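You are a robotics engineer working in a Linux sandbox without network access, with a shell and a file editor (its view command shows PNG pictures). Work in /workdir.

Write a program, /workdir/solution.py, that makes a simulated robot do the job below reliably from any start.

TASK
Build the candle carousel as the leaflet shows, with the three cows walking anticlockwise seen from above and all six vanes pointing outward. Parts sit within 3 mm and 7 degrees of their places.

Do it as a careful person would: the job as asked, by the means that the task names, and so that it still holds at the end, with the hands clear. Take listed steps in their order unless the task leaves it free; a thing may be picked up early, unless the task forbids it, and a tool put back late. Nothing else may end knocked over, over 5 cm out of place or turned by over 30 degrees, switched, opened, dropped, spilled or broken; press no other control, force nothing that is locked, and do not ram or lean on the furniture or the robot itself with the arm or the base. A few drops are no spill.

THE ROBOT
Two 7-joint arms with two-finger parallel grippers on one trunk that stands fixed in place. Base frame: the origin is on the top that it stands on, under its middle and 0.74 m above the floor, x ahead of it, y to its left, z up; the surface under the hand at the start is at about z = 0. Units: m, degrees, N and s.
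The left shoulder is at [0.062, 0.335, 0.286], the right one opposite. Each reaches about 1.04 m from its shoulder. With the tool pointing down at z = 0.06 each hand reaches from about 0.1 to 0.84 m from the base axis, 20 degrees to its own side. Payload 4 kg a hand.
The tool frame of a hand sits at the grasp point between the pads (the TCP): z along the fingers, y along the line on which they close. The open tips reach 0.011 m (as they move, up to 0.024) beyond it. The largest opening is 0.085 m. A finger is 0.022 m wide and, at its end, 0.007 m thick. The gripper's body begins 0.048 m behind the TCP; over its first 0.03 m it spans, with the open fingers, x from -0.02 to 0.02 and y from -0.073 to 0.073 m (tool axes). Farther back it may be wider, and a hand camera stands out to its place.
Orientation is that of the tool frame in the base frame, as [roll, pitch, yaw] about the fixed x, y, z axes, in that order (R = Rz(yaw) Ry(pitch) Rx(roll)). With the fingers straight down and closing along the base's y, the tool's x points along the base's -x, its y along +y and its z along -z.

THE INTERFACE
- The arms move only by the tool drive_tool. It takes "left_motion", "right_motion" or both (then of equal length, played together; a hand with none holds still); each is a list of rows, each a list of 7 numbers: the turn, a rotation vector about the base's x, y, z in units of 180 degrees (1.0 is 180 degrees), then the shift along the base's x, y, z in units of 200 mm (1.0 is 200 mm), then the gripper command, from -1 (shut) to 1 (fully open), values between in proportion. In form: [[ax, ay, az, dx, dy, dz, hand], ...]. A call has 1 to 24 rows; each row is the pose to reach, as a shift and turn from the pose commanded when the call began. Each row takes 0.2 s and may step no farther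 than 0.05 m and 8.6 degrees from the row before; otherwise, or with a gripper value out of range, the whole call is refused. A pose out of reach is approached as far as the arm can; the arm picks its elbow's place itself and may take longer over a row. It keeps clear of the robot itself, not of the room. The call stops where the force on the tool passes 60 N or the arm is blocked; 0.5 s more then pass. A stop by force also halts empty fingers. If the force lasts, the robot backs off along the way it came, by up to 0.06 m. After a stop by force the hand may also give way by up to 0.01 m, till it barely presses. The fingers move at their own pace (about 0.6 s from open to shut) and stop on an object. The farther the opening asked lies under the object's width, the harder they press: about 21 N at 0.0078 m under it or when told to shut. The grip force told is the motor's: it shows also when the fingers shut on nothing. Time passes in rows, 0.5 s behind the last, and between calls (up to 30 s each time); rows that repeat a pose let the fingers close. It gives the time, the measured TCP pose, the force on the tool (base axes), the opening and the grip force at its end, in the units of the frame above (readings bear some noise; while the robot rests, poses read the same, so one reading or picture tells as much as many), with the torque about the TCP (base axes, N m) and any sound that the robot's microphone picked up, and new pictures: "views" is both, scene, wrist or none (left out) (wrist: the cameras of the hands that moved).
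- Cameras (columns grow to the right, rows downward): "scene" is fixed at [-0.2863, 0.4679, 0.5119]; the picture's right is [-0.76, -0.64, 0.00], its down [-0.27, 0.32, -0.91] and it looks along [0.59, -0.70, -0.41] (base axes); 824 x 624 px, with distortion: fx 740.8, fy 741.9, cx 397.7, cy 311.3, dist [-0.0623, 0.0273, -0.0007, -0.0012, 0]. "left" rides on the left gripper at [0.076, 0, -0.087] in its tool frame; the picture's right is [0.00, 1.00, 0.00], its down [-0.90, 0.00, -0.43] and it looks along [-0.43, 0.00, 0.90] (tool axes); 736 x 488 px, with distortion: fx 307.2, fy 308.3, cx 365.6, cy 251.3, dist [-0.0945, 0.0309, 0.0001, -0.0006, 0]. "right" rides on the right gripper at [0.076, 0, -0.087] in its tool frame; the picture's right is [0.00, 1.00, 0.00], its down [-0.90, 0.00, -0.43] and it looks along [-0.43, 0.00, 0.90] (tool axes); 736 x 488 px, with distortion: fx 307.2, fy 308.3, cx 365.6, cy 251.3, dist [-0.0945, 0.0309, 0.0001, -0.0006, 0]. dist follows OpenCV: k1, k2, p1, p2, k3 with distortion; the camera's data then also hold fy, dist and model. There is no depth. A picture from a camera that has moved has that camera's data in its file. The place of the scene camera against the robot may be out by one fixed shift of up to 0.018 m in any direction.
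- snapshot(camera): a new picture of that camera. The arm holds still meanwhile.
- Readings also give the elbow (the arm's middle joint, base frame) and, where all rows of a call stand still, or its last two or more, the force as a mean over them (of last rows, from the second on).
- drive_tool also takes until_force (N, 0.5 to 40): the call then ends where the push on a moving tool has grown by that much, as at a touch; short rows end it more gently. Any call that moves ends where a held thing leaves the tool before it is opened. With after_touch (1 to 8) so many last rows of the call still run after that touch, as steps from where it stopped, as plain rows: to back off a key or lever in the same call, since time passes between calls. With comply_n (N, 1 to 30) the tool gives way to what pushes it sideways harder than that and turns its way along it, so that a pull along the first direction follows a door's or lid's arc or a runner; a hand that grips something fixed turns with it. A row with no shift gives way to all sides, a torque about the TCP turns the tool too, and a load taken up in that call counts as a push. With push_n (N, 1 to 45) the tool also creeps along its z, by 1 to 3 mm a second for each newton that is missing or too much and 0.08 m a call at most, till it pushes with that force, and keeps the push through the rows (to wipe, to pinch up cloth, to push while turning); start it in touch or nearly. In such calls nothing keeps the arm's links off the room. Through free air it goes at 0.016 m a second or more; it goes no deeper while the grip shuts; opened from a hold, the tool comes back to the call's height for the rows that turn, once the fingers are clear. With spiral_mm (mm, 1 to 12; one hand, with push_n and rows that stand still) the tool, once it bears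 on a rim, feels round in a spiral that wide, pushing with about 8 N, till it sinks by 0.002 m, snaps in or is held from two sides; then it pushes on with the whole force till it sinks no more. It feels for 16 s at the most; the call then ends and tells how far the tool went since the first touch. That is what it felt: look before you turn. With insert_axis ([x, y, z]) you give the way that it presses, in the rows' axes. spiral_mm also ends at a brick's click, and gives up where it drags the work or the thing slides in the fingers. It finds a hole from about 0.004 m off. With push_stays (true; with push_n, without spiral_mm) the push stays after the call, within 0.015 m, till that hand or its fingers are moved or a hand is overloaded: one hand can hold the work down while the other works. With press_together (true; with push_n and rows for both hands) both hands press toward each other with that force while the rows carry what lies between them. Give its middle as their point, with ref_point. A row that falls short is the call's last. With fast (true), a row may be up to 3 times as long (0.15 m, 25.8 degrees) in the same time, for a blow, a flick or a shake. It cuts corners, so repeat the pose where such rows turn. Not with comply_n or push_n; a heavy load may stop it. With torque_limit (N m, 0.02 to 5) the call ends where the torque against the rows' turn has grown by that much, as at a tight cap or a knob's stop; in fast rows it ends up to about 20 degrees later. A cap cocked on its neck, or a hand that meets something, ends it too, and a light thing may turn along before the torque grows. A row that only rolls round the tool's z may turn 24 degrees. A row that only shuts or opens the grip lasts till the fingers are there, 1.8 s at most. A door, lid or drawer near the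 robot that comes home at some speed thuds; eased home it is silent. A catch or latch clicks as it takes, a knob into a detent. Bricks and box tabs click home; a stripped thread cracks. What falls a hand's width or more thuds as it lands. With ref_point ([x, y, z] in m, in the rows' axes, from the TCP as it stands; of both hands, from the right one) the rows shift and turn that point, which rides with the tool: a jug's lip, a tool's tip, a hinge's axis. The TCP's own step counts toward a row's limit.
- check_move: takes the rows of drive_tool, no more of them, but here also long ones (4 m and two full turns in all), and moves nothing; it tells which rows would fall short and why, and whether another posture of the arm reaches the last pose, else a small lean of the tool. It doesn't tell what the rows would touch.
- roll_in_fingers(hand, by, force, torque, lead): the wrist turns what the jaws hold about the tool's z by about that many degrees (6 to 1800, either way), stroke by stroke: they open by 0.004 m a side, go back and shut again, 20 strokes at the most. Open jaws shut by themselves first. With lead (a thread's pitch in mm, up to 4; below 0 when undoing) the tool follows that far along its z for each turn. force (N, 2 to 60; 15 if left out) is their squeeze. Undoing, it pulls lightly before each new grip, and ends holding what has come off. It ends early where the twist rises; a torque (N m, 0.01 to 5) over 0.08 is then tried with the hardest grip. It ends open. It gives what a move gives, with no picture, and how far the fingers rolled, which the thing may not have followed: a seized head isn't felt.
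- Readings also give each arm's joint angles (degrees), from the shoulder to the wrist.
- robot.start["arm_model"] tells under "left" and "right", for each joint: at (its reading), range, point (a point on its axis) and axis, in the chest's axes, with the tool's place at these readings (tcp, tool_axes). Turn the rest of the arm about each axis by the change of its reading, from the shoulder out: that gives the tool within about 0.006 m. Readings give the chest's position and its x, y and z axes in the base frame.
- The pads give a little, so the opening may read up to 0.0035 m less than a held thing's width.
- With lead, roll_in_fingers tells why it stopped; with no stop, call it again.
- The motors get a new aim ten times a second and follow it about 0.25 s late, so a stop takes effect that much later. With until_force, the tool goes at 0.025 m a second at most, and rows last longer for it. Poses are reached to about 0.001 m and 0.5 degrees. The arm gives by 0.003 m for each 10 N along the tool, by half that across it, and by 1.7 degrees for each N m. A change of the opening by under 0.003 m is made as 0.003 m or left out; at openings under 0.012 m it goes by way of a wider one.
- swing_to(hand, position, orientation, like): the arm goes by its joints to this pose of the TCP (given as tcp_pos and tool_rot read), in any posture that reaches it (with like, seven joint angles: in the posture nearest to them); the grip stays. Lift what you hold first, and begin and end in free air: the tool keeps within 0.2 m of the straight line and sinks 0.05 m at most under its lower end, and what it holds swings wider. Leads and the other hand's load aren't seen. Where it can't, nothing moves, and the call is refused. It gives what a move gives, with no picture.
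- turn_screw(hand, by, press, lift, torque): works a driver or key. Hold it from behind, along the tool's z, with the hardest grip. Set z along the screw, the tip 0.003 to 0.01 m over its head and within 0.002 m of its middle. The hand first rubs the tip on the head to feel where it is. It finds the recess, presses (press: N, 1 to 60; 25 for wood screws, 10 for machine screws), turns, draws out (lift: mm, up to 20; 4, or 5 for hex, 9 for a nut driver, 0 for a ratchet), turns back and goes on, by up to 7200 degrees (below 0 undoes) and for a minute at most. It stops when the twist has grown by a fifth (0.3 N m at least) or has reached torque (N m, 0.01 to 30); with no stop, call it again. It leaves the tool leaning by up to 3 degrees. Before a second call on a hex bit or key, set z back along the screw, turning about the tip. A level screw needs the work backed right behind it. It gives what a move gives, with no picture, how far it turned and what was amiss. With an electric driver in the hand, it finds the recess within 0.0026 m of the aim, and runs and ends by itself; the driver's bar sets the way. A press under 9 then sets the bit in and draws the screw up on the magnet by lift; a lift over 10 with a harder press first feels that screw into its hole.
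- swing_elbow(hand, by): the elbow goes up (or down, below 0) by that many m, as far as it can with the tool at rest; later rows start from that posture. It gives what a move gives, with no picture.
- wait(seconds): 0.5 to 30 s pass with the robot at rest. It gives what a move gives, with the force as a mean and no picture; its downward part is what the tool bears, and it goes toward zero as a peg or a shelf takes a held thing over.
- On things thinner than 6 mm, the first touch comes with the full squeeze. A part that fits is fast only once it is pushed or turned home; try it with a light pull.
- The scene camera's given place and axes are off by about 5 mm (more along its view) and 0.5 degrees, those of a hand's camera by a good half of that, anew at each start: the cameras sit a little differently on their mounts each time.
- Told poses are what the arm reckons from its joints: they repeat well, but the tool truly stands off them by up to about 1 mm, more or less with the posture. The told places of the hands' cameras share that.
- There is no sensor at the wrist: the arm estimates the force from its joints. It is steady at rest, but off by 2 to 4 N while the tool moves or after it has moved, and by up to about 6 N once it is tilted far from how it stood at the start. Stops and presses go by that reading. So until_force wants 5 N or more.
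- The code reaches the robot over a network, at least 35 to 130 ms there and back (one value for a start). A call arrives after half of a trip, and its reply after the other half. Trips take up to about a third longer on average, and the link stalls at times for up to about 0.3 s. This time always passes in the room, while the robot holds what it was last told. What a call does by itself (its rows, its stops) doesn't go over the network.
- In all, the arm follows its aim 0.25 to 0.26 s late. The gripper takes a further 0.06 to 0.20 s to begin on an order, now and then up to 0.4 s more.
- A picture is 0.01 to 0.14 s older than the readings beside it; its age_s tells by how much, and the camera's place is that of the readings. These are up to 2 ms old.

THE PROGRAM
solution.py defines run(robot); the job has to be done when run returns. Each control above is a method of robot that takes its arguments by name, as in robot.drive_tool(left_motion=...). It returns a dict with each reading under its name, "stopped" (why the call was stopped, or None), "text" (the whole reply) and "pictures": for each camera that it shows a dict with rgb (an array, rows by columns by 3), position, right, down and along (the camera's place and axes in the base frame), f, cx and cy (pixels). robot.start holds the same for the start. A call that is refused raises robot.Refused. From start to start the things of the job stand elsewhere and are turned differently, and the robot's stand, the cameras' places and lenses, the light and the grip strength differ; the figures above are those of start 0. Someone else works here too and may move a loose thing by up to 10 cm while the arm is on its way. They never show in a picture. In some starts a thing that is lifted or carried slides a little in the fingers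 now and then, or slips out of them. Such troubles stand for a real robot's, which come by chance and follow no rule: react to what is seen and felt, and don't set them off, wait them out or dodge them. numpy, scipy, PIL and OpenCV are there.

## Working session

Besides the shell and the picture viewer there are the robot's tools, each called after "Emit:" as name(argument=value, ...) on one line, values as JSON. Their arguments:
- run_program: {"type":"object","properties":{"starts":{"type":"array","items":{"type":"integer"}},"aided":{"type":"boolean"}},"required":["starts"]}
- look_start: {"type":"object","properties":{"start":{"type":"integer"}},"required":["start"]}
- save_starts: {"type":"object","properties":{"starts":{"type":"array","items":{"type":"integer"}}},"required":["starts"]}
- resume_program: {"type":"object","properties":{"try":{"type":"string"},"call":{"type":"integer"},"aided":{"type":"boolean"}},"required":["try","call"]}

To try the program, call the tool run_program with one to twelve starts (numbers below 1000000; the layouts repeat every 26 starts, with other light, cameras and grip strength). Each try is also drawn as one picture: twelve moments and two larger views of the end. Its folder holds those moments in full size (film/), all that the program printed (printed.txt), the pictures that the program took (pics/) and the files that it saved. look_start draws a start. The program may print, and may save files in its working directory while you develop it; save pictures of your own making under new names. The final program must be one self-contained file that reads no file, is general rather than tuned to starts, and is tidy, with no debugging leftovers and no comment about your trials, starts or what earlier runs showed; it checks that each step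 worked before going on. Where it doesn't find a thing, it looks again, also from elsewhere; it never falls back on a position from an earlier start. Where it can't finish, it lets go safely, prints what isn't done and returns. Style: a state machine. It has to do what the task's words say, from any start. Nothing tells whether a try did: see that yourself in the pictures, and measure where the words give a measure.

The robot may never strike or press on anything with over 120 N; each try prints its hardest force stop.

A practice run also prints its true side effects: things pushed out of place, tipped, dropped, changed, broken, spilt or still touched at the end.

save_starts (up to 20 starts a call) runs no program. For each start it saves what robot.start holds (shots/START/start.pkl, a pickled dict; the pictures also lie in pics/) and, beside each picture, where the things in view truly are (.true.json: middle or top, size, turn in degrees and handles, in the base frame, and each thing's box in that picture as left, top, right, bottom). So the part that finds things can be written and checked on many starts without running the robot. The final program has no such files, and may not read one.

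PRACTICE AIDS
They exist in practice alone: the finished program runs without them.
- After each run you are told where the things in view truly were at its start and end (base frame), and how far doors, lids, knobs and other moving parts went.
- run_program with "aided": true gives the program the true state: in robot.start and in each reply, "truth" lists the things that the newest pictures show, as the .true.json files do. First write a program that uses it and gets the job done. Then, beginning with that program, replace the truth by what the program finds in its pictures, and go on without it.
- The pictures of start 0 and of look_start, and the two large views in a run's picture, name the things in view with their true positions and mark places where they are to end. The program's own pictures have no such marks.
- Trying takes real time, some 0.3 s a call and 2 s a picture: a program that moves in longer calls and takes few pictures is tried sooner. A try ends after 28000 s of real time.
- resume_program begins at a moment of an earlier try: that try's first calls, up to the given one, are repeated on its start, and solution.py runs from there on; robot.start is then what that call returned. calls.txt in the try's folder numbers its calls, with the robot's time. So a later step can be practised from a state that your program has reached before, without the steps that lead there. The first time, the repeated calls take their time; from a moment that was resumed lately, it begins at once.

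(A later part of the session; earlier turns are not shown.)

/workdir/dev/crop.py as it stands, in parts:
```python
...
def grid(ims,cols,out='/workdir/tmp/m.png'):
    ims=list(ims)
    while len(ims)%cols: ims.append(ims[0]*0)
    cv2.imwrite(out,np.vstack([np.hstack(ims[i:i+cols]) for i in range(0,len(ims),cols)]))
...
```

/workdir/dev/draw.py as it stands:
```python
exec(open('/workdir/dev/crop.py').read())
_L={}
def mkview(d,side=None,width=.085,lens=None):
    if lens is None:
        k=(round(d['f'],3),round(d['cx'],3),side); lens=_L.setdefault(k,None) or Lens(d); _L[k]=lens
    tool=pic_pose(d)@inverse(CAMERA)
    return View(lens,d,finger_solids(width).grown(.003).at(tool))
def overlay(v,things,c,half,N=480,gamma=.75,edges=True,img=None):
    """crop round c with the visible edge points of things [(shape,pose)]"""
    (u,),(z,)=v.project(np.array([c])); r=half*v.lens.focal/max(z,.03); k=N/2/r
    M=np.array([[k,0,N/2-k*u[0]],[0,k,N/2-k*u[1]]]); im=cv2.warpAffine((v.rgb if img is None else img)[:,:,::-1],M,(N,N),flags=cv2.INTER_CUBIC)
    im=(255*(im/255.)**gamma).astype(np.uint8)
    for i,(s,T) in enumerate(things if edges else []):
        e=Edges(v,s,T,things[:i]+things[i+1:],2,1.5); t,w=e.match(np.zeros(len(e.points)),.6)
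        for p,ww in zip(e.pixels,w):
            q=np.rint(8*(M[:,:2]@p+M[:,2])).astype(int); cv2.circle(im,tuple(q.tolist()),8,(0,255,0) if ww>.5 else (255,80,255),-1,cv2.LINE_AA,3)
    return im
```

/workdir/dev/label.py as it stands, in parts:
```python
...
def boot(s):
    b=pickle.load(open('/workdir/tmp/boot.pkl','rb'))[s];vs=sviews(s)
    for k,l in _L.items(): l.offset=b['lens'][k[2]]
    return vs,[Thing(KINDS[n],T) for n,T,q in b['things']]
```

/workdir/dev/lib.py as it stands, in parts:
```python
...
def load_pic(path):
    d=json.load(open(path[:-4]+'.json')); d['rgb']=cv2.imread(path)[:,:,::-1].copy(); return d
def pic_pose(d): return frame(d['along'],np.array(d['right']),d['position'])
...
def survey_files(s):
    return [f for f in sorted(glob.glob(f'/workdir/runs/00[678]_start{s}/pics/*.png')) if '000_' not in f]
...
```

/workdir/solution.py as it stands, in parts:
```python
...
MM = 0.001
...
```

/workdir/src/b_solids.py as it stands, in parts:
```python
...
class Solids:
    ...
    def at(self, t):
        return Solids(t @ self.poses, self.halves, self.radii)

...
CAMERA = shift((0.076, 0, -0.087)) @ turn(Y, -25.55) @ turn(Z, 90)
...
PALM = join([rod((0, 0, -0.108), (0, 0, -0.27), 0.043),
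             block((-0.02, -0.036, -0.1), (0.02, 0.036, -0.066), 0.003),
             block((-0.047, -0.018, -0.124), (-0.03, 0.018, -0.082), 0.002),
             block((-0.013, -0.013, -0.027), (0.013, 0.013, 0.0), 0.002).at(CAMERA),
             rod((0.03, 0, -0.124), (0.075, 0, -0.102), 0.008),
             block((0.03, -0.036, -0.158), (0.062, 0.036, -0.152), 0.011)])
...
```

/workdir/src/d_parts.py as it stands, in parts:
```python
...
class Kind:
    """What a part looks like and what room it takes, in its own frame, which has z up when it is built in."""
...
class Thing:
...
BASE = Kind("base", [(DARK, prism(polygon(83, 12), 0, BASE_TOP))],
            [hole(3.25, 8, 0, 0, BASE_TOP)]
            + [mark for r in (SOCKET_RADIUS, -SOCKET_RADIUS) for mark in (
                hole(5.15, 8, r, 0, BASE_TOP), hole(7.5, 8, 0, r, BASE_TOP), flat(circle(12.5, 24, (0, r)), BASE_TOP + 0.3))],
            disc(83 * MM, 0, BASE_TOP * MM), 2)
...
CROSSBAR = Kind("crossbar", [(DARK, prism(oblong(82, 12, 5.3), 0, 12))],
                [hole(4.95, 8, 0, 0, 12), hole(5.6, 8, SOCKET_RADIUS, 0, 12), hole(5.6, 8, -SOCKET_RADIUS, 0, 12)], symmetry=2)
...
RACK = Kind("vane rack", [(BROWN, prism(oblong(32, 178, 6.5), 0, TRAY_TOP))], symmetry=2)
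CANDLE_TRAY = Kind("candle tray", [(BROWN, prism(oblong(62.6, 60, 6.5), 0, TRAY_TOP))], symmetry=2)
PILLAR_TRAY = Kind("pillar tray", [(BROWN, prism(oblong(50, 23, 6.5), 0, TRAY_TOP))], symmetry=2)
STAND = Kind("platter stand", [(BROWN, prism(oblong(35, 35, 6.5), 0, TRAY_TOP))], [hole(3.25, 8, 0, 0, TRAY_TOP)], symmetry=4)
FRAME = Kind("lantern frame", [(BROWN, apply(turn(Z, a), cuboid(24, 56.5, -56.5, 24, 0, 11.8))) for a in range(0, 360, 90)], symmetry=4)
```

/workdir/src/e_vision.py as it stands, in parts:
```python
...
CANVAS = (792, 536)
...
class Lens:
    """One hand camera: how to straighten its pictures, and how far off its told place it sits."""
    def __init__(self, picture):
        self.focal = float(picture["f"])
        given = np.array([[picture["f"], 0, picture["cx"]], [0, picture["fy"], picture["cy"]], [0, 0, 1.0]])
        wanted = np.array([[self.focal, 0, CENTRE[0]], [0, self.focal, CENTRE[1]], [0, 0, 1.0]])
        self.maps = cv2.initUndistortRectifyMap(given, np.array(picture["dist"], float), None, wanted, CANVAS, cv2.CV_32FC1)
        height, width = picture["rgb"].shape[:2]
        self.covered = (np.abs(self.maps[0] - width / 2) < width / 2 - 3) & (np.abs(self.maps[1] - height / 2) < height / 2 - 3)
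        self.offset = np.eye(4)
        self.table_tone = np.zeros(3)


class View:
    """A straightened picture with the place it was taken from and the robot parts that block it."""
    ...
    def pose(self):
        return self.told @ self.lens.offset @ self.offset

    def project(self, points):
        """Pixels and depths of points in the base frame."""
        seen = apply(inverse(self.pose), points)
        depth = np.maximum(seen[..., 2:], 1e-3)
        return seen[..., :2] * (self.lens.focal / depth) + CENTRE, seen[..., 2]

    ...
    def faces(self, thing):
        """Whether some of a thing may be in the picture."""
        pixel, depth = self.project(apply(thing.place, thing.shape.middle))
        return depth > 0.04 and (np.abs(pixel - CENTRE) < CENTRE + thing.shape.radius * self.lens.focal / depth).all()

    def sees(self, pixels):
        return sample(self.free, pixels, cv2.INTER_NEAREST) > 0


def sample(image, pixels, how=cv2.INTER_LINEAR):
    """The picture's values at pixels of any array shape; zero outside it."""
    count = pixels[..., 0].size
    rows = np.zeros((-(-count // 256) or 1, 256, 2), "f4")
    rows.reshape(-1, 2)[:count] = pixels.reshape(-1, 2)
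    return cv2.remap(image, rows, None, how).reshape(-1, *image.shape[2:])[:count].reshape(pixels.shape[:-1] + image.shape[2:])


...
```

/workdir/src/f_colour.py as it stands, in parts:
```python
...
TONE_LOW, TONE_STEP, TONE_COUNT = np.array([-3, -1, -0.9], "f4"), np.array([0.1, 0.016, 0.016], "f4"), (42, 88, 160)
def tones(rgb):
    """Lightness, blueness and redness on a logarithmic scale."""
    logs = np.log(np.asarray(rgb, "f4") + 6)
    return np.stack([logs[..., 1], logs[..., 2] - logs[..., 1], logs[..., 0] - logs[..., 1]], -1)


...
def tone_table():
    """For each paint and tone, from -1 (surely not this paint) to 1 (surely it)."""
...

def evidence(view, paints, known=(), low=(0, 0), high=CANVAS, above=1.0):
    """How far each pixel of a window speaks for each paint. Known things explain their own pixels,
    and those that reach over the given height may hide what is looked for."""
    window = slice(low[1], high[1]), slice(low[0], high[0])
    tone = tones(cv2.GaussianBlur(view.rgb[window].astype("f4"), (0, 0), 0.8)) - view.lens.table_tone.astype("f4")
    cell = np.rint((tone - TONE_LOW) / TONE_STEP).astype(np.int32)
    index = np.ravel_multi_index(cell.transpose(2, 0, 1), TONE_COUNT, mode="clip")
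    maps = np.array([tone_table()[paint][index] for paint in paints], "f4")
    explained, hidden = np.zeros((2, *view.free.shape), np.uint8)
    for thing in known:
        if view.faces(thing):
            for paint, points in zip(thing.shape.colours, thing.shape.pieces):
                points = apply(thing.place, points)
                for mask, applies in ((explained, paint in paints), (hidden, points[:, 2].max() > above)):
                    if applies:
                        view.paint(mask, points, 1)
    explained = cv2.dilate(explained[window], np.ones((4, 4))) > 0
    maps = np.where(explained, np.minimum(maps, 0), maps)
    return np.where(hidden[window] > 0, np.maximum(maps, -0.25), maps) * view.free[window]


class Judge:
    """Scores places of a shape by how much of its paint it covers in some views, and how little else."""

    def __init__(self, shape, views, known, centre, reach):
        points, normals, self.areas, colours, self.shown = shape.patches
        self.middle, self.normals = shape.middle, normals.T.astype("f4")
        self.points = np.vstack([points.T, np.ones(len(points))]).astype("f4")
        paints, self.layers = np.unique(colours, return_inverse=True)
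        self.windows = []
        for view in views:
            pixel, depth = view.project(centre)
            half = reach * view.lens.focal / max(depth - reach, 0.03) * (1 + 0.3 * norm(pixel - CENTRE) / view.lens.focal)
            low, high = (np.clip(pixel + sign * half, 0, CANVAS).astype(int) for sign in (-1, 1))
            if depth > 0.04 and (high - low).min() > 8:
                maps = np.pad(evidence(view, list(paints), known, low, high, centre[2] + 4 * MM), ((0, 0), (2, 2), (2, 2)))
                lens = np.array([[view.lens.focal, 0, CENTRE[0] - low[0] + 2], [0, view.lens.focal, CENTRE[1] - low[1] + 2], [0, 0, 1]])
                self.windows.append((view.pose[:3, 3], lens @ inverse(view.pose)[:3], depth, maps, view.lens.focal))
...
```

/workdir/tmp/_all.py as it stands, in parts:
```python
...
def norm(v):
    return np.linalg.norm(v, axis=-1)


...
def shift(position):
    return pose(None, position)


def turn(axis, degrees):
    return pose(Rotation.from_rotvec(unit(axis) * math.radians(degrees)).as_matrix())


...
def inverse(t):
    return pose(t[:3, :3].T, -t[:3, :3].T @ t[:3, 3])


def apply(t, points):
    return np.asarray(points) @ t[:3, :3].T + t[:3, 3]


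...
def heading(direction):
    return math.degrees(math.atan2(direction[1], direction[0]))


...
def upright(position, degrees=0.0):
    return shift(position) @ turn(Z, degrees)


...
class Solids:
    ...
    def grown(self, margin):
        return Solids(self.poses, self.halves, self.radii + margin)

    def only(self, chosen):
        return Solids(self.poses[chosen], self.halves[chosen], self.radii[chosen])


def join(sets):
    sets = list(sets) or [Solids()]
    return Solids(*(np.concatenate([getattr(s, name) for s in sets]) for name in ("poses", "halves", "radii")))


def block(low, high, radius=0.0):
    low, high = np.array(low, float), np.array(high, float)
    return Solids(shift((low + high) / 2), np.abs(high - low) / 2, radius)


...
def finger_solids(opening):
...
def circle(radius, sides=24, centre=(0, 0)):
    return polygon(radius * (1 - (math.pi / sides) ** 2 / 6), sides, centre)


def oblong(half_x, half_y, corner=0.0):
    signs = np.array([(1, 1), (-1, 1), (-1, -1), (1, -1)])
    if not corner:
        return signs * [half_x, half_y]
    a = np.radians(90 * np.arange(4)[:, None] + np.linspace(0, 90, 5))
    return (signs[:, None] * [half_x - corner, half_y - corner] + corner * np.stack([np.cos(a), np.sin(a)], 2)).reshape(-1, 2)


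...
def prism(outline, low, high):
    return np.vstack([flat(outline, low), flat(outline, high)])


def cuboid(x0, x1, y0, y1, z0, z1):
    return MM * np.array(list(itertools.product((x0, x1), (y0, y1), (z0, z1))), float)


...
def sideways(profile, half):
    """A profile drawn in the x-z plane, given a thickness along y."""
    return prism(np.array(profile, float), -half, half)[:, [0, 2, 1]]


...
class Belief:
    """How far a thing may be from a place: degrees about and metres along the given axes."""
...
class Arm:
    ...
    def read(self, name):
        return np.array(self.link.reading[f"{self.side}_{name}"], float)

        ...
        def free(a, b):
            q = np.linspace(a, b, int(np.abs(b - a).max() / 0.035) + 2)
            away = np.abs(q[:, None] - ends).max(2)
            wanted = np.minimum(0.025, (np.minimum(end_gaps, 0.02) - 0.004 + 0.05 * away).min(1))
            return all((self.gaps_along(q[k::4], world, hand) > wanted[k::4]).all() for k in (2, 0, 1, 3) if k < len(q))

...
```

View /workdir/tmp/m.png

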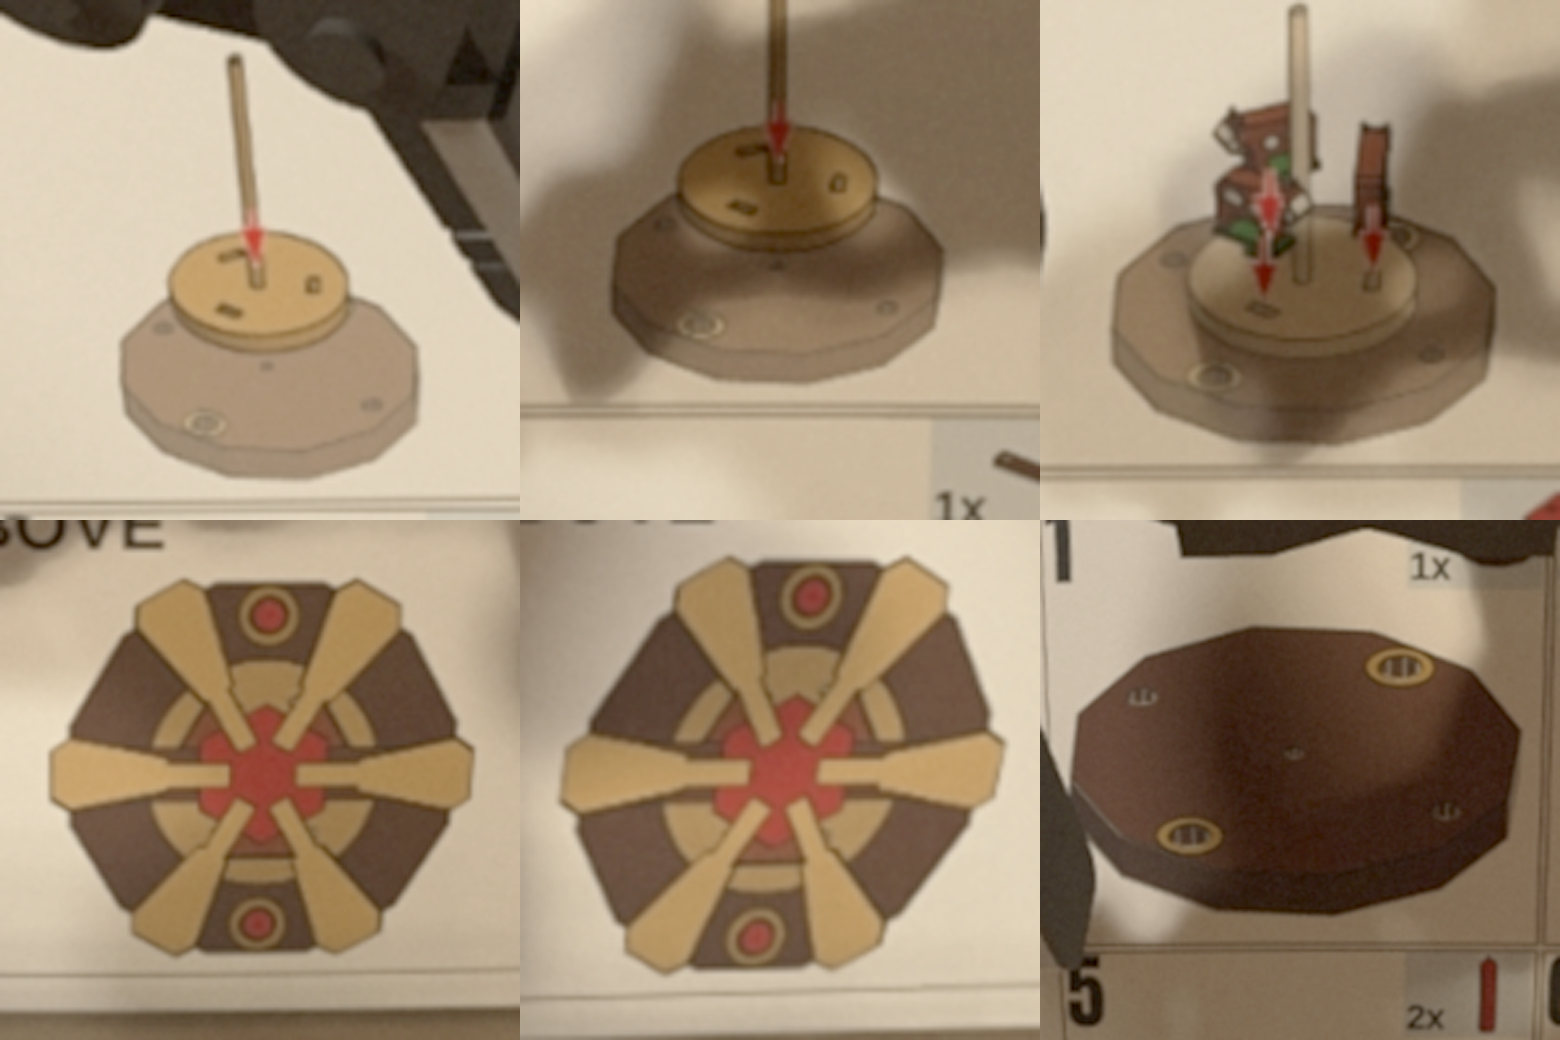

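```bash
cd /workdir && export OPENBLAS_NUM_THREADS=1
python3 - <<'E'
import re
p='src/f_colour.py'; s=open(p).read()
old=s[s.index('def evidence('):s.index('class Judge')]
new='''def evidence(view, paints, known=(), low=(0, 0), high=CANVAS, above=1.0):
    """How far each pixel of a window speaks for each paint. Known things explain their own pixels,
    and those that reach over the given height may hide what is looked for."""
    window = slice(low[1], high[1]), slice(low[0], high[0])
    if view.tone_index is None:
        tone = tones(cv2.GaussianBlur(view.rgb.astype("f4"), (0, 0), 0.8)) - view.lens.table_tone.astype("f4")
        cell = np.rint((tone - TONE_LOW) / TONE_STEP).astype(np.int32)
        view.tone_index = np.ravel_multi_index(cell.transpose(2, 0, 1), TONE_COUNT, mode="clip").astype(np.int32)
    maps = np.array([tone_table()[paint][view.tone_index[window]] for paint in paints], "f4")
    explained, hidden = np.zeros((2, *view.free.shape), np.uint8)
    for thing in known:
        if view.faces(thing):
            for paint, points in zip(thing.shape.colours, thing.shape.pieces):
                points = apply(thing.place, points)
                for mask, applies in ((explained, paint in paints), (hidden, points[:, 2].max() > above)):
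                    if applies:
                        view.paint(mask, points, 1)
    explained = cv2.dilate(explained[window], np.ones((4, 4))) > 0
    maps = np.where(explained, np.minimum(maps, 0), maps)
    return np.where(hidden[window] > 0, np.maximum(maps, -0.25), maps) * view.free[window]


def table_tone(views):
    """The commonest tone in the middle of the work top, as one camera sees it."""
    points = np.stack(np.meshgrid(np.arange(0.08, 0.5, 0.006), np.arange(-0.35, 0.3, 0.006), [0.0]), -1).reshape(-1, 3)
    found = []
    for view in views:
        pixels = view.project(points)[0]
        found.append(tones(sample(view.rgb, pixels[view.sees(pixels)])))
    found = np.vstack(found)
    tone = np.median(found, 0)
    for radius in (0.1, 0.06, 0.04, 0.03, 0.03, 0.03):
        tone = np.median(found[norm((found - tone) * [0.1, 1, 1]) < radius], 0)
    return tone


'''
s=s.replace(old,new); open(p,'w').write(s)
p='src/e_vision.py'; s=open(p).read()
s=s.replace("        self.offset = np.eye(4)\n        self.free","        self.offset, self.tone_index = np.eye(4), None\n        self.free"); open(p,'w').write(s)
E
cat > dev/label2.py <<'E'
exec(open('/workdir/dev/label.py').read())
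def views_of(s):
    L={};vs=[]
    for f in survey_files(s):
        d=load_pic(f);side=f.split('_')[-1][:-4]
        if side not in L: L[side]=Lens(d)
        vs.append(View(L[side],d,(finger_solids(.085).grown(.002)+PALM.only([1])).at(pic_pose(d)@inverse(CAMERA))))
    for l in L.values(): l.table_tone=table_tone([v for v in vs if v.lens is l])
    return vs
E
cat > tmp/t.py <<'E'
exec(open('/workdir/dev/label2.py').read())
STEP=.003
G=np.stack(np.meshgrid(np.arange(0,.66,STEP),np.arange(-.6,.6,STEP),indexing='ij'),-1)
def layer(vs,paints,z):
    P=np.dstack([G,np.full(G.shape[:2],z)]);tot=0;W=0
    for v in vs:
        px,dep=v.project(P);e=evidence(v,paints)
        off=v.pose[:3,3]-P;w=(off[...,2]/norm(off))**2*v.sees(px)*(dep>.05)
        tot=tot+w*np.array([sample(m,px) for m in e]);W=W+w
    return tot/(W+.1)
ims=[]
for s in (0,4,10,11):
    vs=views_of(s);t=time.time()
    L=layer(vs,list(range(8)),0);L2=layer(vs,list(range(8)),.024);print(time.time()-t)
    f=lambda *c:np.clip(127+127*np.dstack(c),0,255).astype('u1')[::-1,::-1]
    ims+=[f(L[TOP],L[TOP],L[TOP]),f(L[WHITE],L[WHITE],L[WHITE]),f(L2[DARK],L2[BROWN],L2[LIGHT]),f(L[GREEN],L2[HIDE],L2[RED])]
grid(ims,4)
E
python3 tmp/t.py
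```

```text
1.5351827144622803
1.162491798400879
1.1564404964447021
1.1255252361297607
```

View /workdir/tmp/m.png

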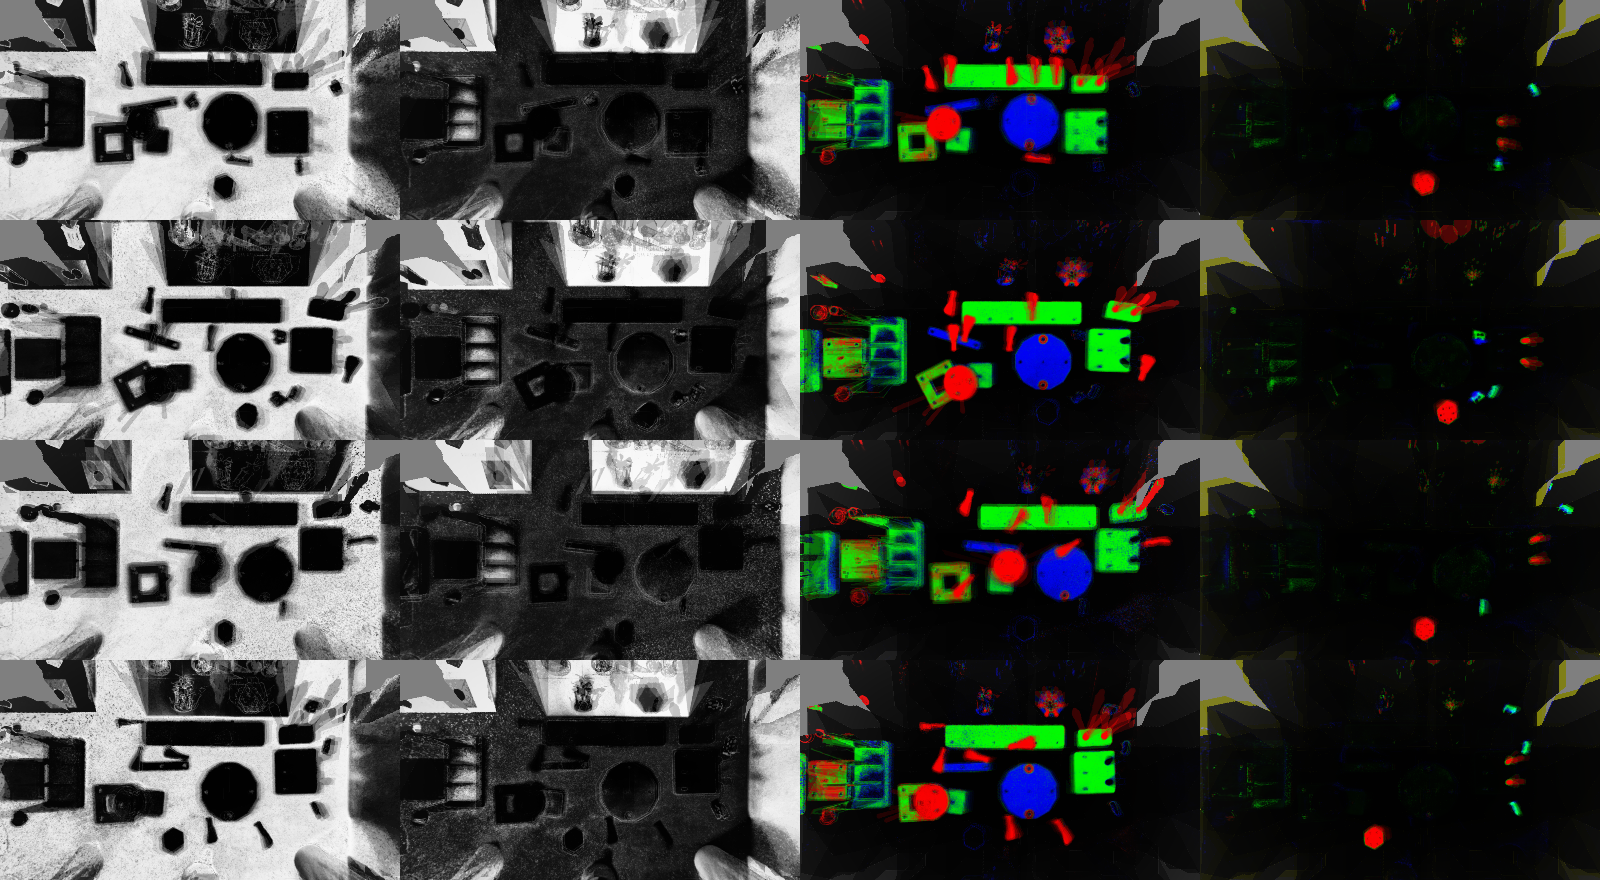

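```bash
cd /workdir && export OPENBLAS_NUM_THREADS=1
python3 - <<'E'
p='src/d_parts.py'; s=open(p).read()
s+='''PANE_RACK = Kind("pane rack", [(BROWN, prism(oblong(100, 45, 6.5), 0, 27))], symmetry=2, solids=join([
    block((-0.1, -0.045, 0), (0.1, 0.045, 0.027)), block((-0.085, -0.04, 0), (0.085, 0.05, 0.135)), block((-0.2, 0.05, 0), (0.2, 0.5, 0.2))]))
LEAFLET = Kind("leaflet", [(WHITE, sideways([(0, 0), (160, 277), (160, 0)], 208))],
               solids=block((0, -0.21, -0.01), (0.12, 0.21, 0.325)).at(turn(Y, 30)))
'''
open(p,'w').write(s)
E
cat > src/f_find.py <<'E'


# ------------------------------------------------------------------ finding things anywhere on the work top

CELL = 0.003
GRID = np.stack(np.meshgrid(np.arange(0, 0.69, CELL), np.arange(-0.63, 0.63, CELL), [0.0], indexing="ij"), -1)[:, :, 0]


def chart(views, paints, heights, known=()):
    """What the views say together for any of these paints, on level planes over the work top."""
    total, weight = np.zeros((2, len(heights), *GRID.shape[:2]), "f4")
    for view in views:
        found = evidence(view, paints, known, above=min(heights) + 6 * MM).max(0)
        for k, z in enumerate(heights):
            pixels, depth = view.project(GRID + z * Z)
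            way = view.pose[:3, 3] - z * Z - GRID
            share = way[..., 2] ** 2 / (way * way).sum(-1) * view.sees(pixels) * (depth > 0.05)
            total[k] += share * sample(found, pixels)
            weight[k] += share
    return total / (weight + 0.15)


def footprint(bodies, place, origin, size):
    """The cells of a chart that these convex bodies stand over."""
    cells = np.zeros(size, np.uint8)
    for points in bodies:
        corners = (apply(place, points)[:, 1::-1] - origin[1::-1]) / CELL
        cv2.fillConvexPoly(cells, cv2.convexHull(np.rint(16 * corners).astype(np.int32)), 1, shift=4)
    return cells


def peaks(scores, count, apart):
    """The highest cells of a stack of charts, no two of them near each other."""
    best, layers = scores.max(0), scores.argmax(0)
    for _ in range(count):
        cell = np.unravel_index(best.argmax(), best.shape)
        yield best[cell], layers[cell], GRID[cell]
        best = np.where(norm(GRID - GRID[cell]) < apart, -9, best)


def stamped(bodies, ground, headings, count=3):
    """The level places where the bodies' footprint lies best on a chart, with a rim that does not."""
    half = int(max(norm(points[:, :2]).max() for points in bodies) / CELL) + 5
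    scores = []
    for degrees in headings:
        inside = footprint(bodies, turn(Z, degrees), np.full(3, -half * CELL), (2 * half + 1,) * 2).astype("f4")
        rim = cv2.dilate(inside, np.ones((7, 7))) - inside
        stamp = (inside - 0.7 * rim) / (inside.sum() + 0.7 * rim.sum())
        scores.append(cv2.filter2D(ground, -1, stamp, borderType=cv2.BORDER_CONSTANT))
    return [(score, upright(point, headings[k])) for score, k, point in peaks(np.array(scores), count, 0.015)]


def taken(known):
    cells = np.zeros(GRID.shape[:2], bool)
    for thing in known:
        if thing.shape.colours[0] in (DARK, BROWN, WHITE):
            cells |= footprint(thing.shape.pieces, thing.place, GRID[0, 0], cells.shape) > 0
    return cells


def find_wall(views):
    """The y of the wall on the right, where the work top's colour ends."""
    change = (chart(views, [WHITE], [0])[0] - chart(views, [TOP], [0])[0])[int(0.12 / CELL):int(0.42 / CELL)].mean(0)
    step = np.convolve(change, [-1] * 8 + [1] * 8, "same")
    ys = GRID[0, :, 1]
    return ys[np.where((ys > ys[8]) & (ys < -0.3), step, -99).argmax()] - CELL / 2


def find_leaflets(views):
    ground = (chart(views, [WHITE], [0])[0] - chart(views, [TOP], [0])[0]) / 2
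    found = []
    for _ in range(2):
        place = stamped([cuboid(0, 24, -210, 210, 0, 1)], np.where(taken(found), -1, ground), np.arange(-6, 6.1, 1), 1)[0][1]
        found.append(Thing(LEAFLET, place))
    return found


def find_flat(kind, views, known):
    """A wooden thing that stands level on the work top."""
    top = [kind.shape.points[:, 2].max()]
    own = kind.shape.colours[0]
    wood = chart(views, [DARK, BROWN] + [WHITE] * (kind is PANE_RACK), top, known)[0]
    covered = chart(views, [LIGHT, RED, HIDE], top)[0]
    ground = np.maximum((wood + chart(views, [own], top, known)[0]) / 2, covered / 2 - 0.4)
    period = 30 if kind is BASE else 1 if kind is PANE_RACK else 360 / kind.symmetry
    options = []
    for score, place in stamped(kind.shape.pieces, np.where(taken(known), -1, ground), np.arange(0, period, 3)):
        for extra in range(0, 180, 30) if kind is BASE else [0]:
            thing = Thing(kind, place @ turn(Z, extra))
            thing.support = fit([thing], [Belief(thing.place, (0.05, 0.05, 3), (4 * MM, 4 * MM, 0.1 * MM))], views, known, ROUGH)[0]
            thing.cover = score
            options.append(thing)
    return max(options, key=lambda thing: thing.cover + thing.support)
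E
cat > tmp/t.py <<'E'
exec(open('/workdir/dev/label2.py').read())
B=pickle.load(open('/workdir/tmp/boot.pkl','rb'))
for s in map(int,sys.argv[1:]):
    vs=views_of(s);t=time.time()
    for v,f in zip(vs,survey_files(s)): v.lens.offset=B[s]['lens'][f.split('_')[-1][:-4]]
    w=find_wall(vs);kn=find_leaflets(vs);o=f'{s} wall {w:.3f} '+' '.join(f'L({l.place[0,3]:.3f},{l.place[1,3]:.3f},{heading(l.place[:3,0]):.0f})' for l in kn)
    for k in (BASE,RACK,PANE_RACK,CANDLE_TRAY,FRAME,PILLAR_TRAY,CROSSBAR,STAND):
        t0=time.time();th=find_flat(k,vs,kn);kn.append(th)
        o+=f' {k.name[:3]}({th.cover:.2f},{th.support:.2f})'
        if k is PANE_RACK:o+=f'[{th.place[0,3]:.3f},{th.place[1,3]-w:.3f}]'
    print(o,round(time.time()-t),flush=True)
E
python3 tmp/t.py 0 4 10 & python3 tmp/t.py 11 12 6; wait
```

```text
0 wall -0.451 L(0.501,-0.081,0) L(0.663,-0.126,0) bas(0.72,0.89) van(0.63,0.88) pan(0.27,0.50)[0.302,0.204] can(0.16,0.45) lan(0.33,0.50) pil(0.29,0.43) cro(0.46,0.71) pla(0.40,0.74) 11
11 wall -0.448 L(0.489,-0.057,0) L(0.651,-0.090,0) bas(0.69,0.85) van(0.71,0.82) pan(0.52,0.49)[0.359,0.179] can(0.09,0.43) lan(0.21,0.50) pil(0.21,0.40) cro(0.55,0.78) pla(0.28,0.69) 12
4 wall -0.505 L(0.459,-0.114,0) L(0.621,-0.183,0) bas(0.68,0.83) van(0.77,0.80) pan(0.35,0.50)[0.306,0.191] can(0.17,0.50) lan(0.26,0.48) pil(0.30,0.44) cro(0.47,0.71) pla(0.29,0.46) 11
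12 wall -0.451 L(0.498,-0.105,-1) L(0.660,-0.171,-1) bas(0.61,0.84) van(0.76,0.89) pan(0.32,0.34)[0.289,0.188] can(0.09,0.35) lan(0.36,0.57) pil(0.24,0.52) cro(0.54,0.78) pla(0.44,0.87) 11
10 wall -0.550 L(0.501,-0.183,0) L(0.663,-0.171,0) bas(0.62,0.79) van(0.71,0.88) pan(0.35,0.62)[0.365,0.208] can(0.23,0.52) lan(0.29,0.55) pil(0.24,0.51) cro(0.51,0.78) pla(0.24,0.62) 11
6 wall -0.502 L(0.501,-0.129,0) L(0.663,-0.111,0) bas(0.72,0.85) van(0.74,0.86) pan(0.33,0.42)[0.360,0.209] can(0.16,0.56) lan(0.26,0.34) pil(0.39,0.64) cro(0.54,0.80) pla(0.63,0.83) 11
```

```bash
cd /workdir && export OPENBLAS_NUM_THREADS=1
python3 - <<'E'
p='src/f_find.py'; s=open(p).read()
s=s.replace("def stamped(bodies, ground, headings, count=3):","def stamped(bodies, ground, headings, count=3, allowed=True):")
s=s.replace("peaks(np.array(scores), count, 0.015)","peaks(np.where(allowed, scores, -9), count, 0.015)")
old=s[s.index('def find_leaflets'):s.index('def find_flat')]
s=s.replace(old,'''def find_leaflets(views):
    """The carousel's leaflet, and the one to its left, of which the near end is in sight."""
    ground = (chart(views, [WHITE], [0])[0] - chart(views, [TOP], [0])[0]) / 2
    headings = np.arange(-6, 6.1)
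    first = stamped([cuboid(0, 24, -210, 210, 0, 1)], ground, headings, 1)[0][1]
    beside = (GRID[..., 1] > first[1, 3] + 0.24) & (np.abs(GRID[..., 0] - first[0, 3]) < 0.06)
    end = stamped([cuboid(0, 24, 0, 120, 0, 1)], ground, headings, 1, beside)[0][1]
    return [Thing(LEAFLET, first), Thing(LEAFLET, end @ shift(0.21 * Y))]


''')
s=s.replace("np.arange(0, period, 3)):","np.arange(0, period, 3), 3, allowed):")
s=s.replace("    options = []\n    for score, place in stamped","    allowed = GRID[..., 1] > (0.2 if kind is PANE_RACK else -1)\n    options = []\n    for score, place in stamped")
open(p,'w').write(s)
E
cat > tmp/t.py <<'E'
exec(open('/workdir/dev/label2.py').read())
B=pickle.load(open('/workdir/tmp/boot.pkl','rb'))
for s in map(int,sys.argv[1:]):
    vs=views_of(s);t=time.time()
    for v,f in zip(vs,survey_files(s)): v.lens.offset=B[s]['lens'][f.split('_')[-1][:-4]]
    w=find_wall(vs);kn=find_leaflets(vs);o=f'{s} wall {w:.3f} '+' '.join(f'L({l.place[0,3]:.3f},{l.place[1,3]-w:.3f},{heading(l.place[:3,0]):.0f})' for l in kn)
    for k in (BASE,RACK,PANE_RACK,CANDLE_TRAY,FRAME,PILLAR_TRAY,CROSSBAR,STAND):
        t0=time.time();th=find_flat(k,vs,kn);kn.append(th)
        o+=f' {k.name[:3]}({th.cover:.2f},{th.support:.2f})'
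        if k is PANE_RACK:o+=f'[{th.place[0,3]:.3f},{th.place[1,3]-w:.3f}]'
    print(o,round(time.time()-t),flush=True)
    if s==0:
        ims=[]
        for i in range(12):
            v=vs[i];im=(255*(v.rgb[:,:,::-1]/255.)**.7).astype('u1')
            for P in ([(x,w,0) for x in np.arange(.1,.62,.02)],[apply(kn[0].place,(d*.5,y,d*.866)) for d in (0,.32) for y in np.arange(-.21,.211,.02)],[apply(kn[0].place,(d*.5,y,d*.866)) for y in (-.21,.21) for d in np.arange(0,.321,.02)],[apply(kn[1].place,(d*.5,y,d*.866)) for d in (0,.1,.2) for y in np.arange(-.21,.211,.02)]):
                px,dp=v.project(np.array(P))
                for p in px[dp>.05]: cv2.circle(im,tuple(np.rint(p).astype(int).tolist()),2,(0,0,255),-1)
            ims.append(im)
        fs=survey_files(s);print([(i,vs[i].pose[:3,3].round(2).tolist()) for i in range(12)])
        grid([ims[i] for i in (0,1,6,7,8,9)],2)
E
python3 tmp/t.py 0 4 10 & python3 tmp/t.py 11 12 6; wait
```

```text
0 wall -0.451 L(0.501,0.371,0) L(0.501,0.977,0) bas(0.72,0.89) van(0.63,0.88) pan(0.18,0.38)[0.280,1.076] can(0.62,0.88) lan(0.33,0.50) pil(0.53,0.84) cro(0.46,0.71) pla(0.40,0.74) 12
11 wall -0.448 L(0.489,0.392,0) L(0.497,0.970,1) bas(0.69,0.85) van(0.71,0.82) pan(0.16,0.46)[0.280,1.074] can(0.73,0.88) lan(0.21,0.50) pil(0.52,0.85) cro(0.55,0.78) pla(0.28,0.69) 12
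[(0, [0.3, 0.0, 0.35]), (1, [0.31, 0.2, 0.35]), (2, [0.33, 0.03, 0.35]), (3, [0.3, 0.03, 0.35]), (4, [0.2, 0.06, 0.35]), (5, [0.29, 0.18, 0.35]), (6, [0.28, -0.08, 0.34]), (7, [0.3, -0.31, 0.34]), (8, [0.33, -0.2, 0.35]), (9, [0.28, -0.12, 0.34]), (10, [0.3, -0.28, 0.35]), (11, [0.21, -0.19, 0.34])]
4 wall -0.505 L(0.459,0.392,0) L(0.450,0.980,0) bas(0.68,0.83) van(0.77,0.80) pan(0.16,0.54)[0.232,1.108] can(0.72,0.84) lan(0.26,0.48) pil(0.53,0.78) cro(0.47,0.71) pla(0.32,0.43) 11
12 wall -0.451 L(0.498,0.347,-1) L(0.508,1.096,-2) bas(0.61,0.84) van(0.76,0.89) pan(0.17,0.41)[0.280,1.080] can(0.67,0.90) lan(0.36,0.57) pil(0.54,0.86) cro(0.54,0.78) pla(0.44,0.87) 12
10 wall -0.550 L(0.501,0.368,0) L(0.501,0.971,0) bas(0.62,0.79) van(0.71,0.88) pan(0.12,0.88)[0.314,0.838] can(0.64,0.88) lan(0.29,0.55) pil(0.44,0.84) cro(0.51,0.78) pla(0.41,0.45) 11
6 wall -0.502 L(0.501,0.374,0) L(0.501,0.977,0) bas(0.72,0.85) van(0.74,0.86) pan(0.17,0.88)[0.315,0.840] can(0.75,0.89) lan(0.18,0.41) pil(0.47,0.79) cro(0.54,0.80) pla(0.63,0.83) 11
```

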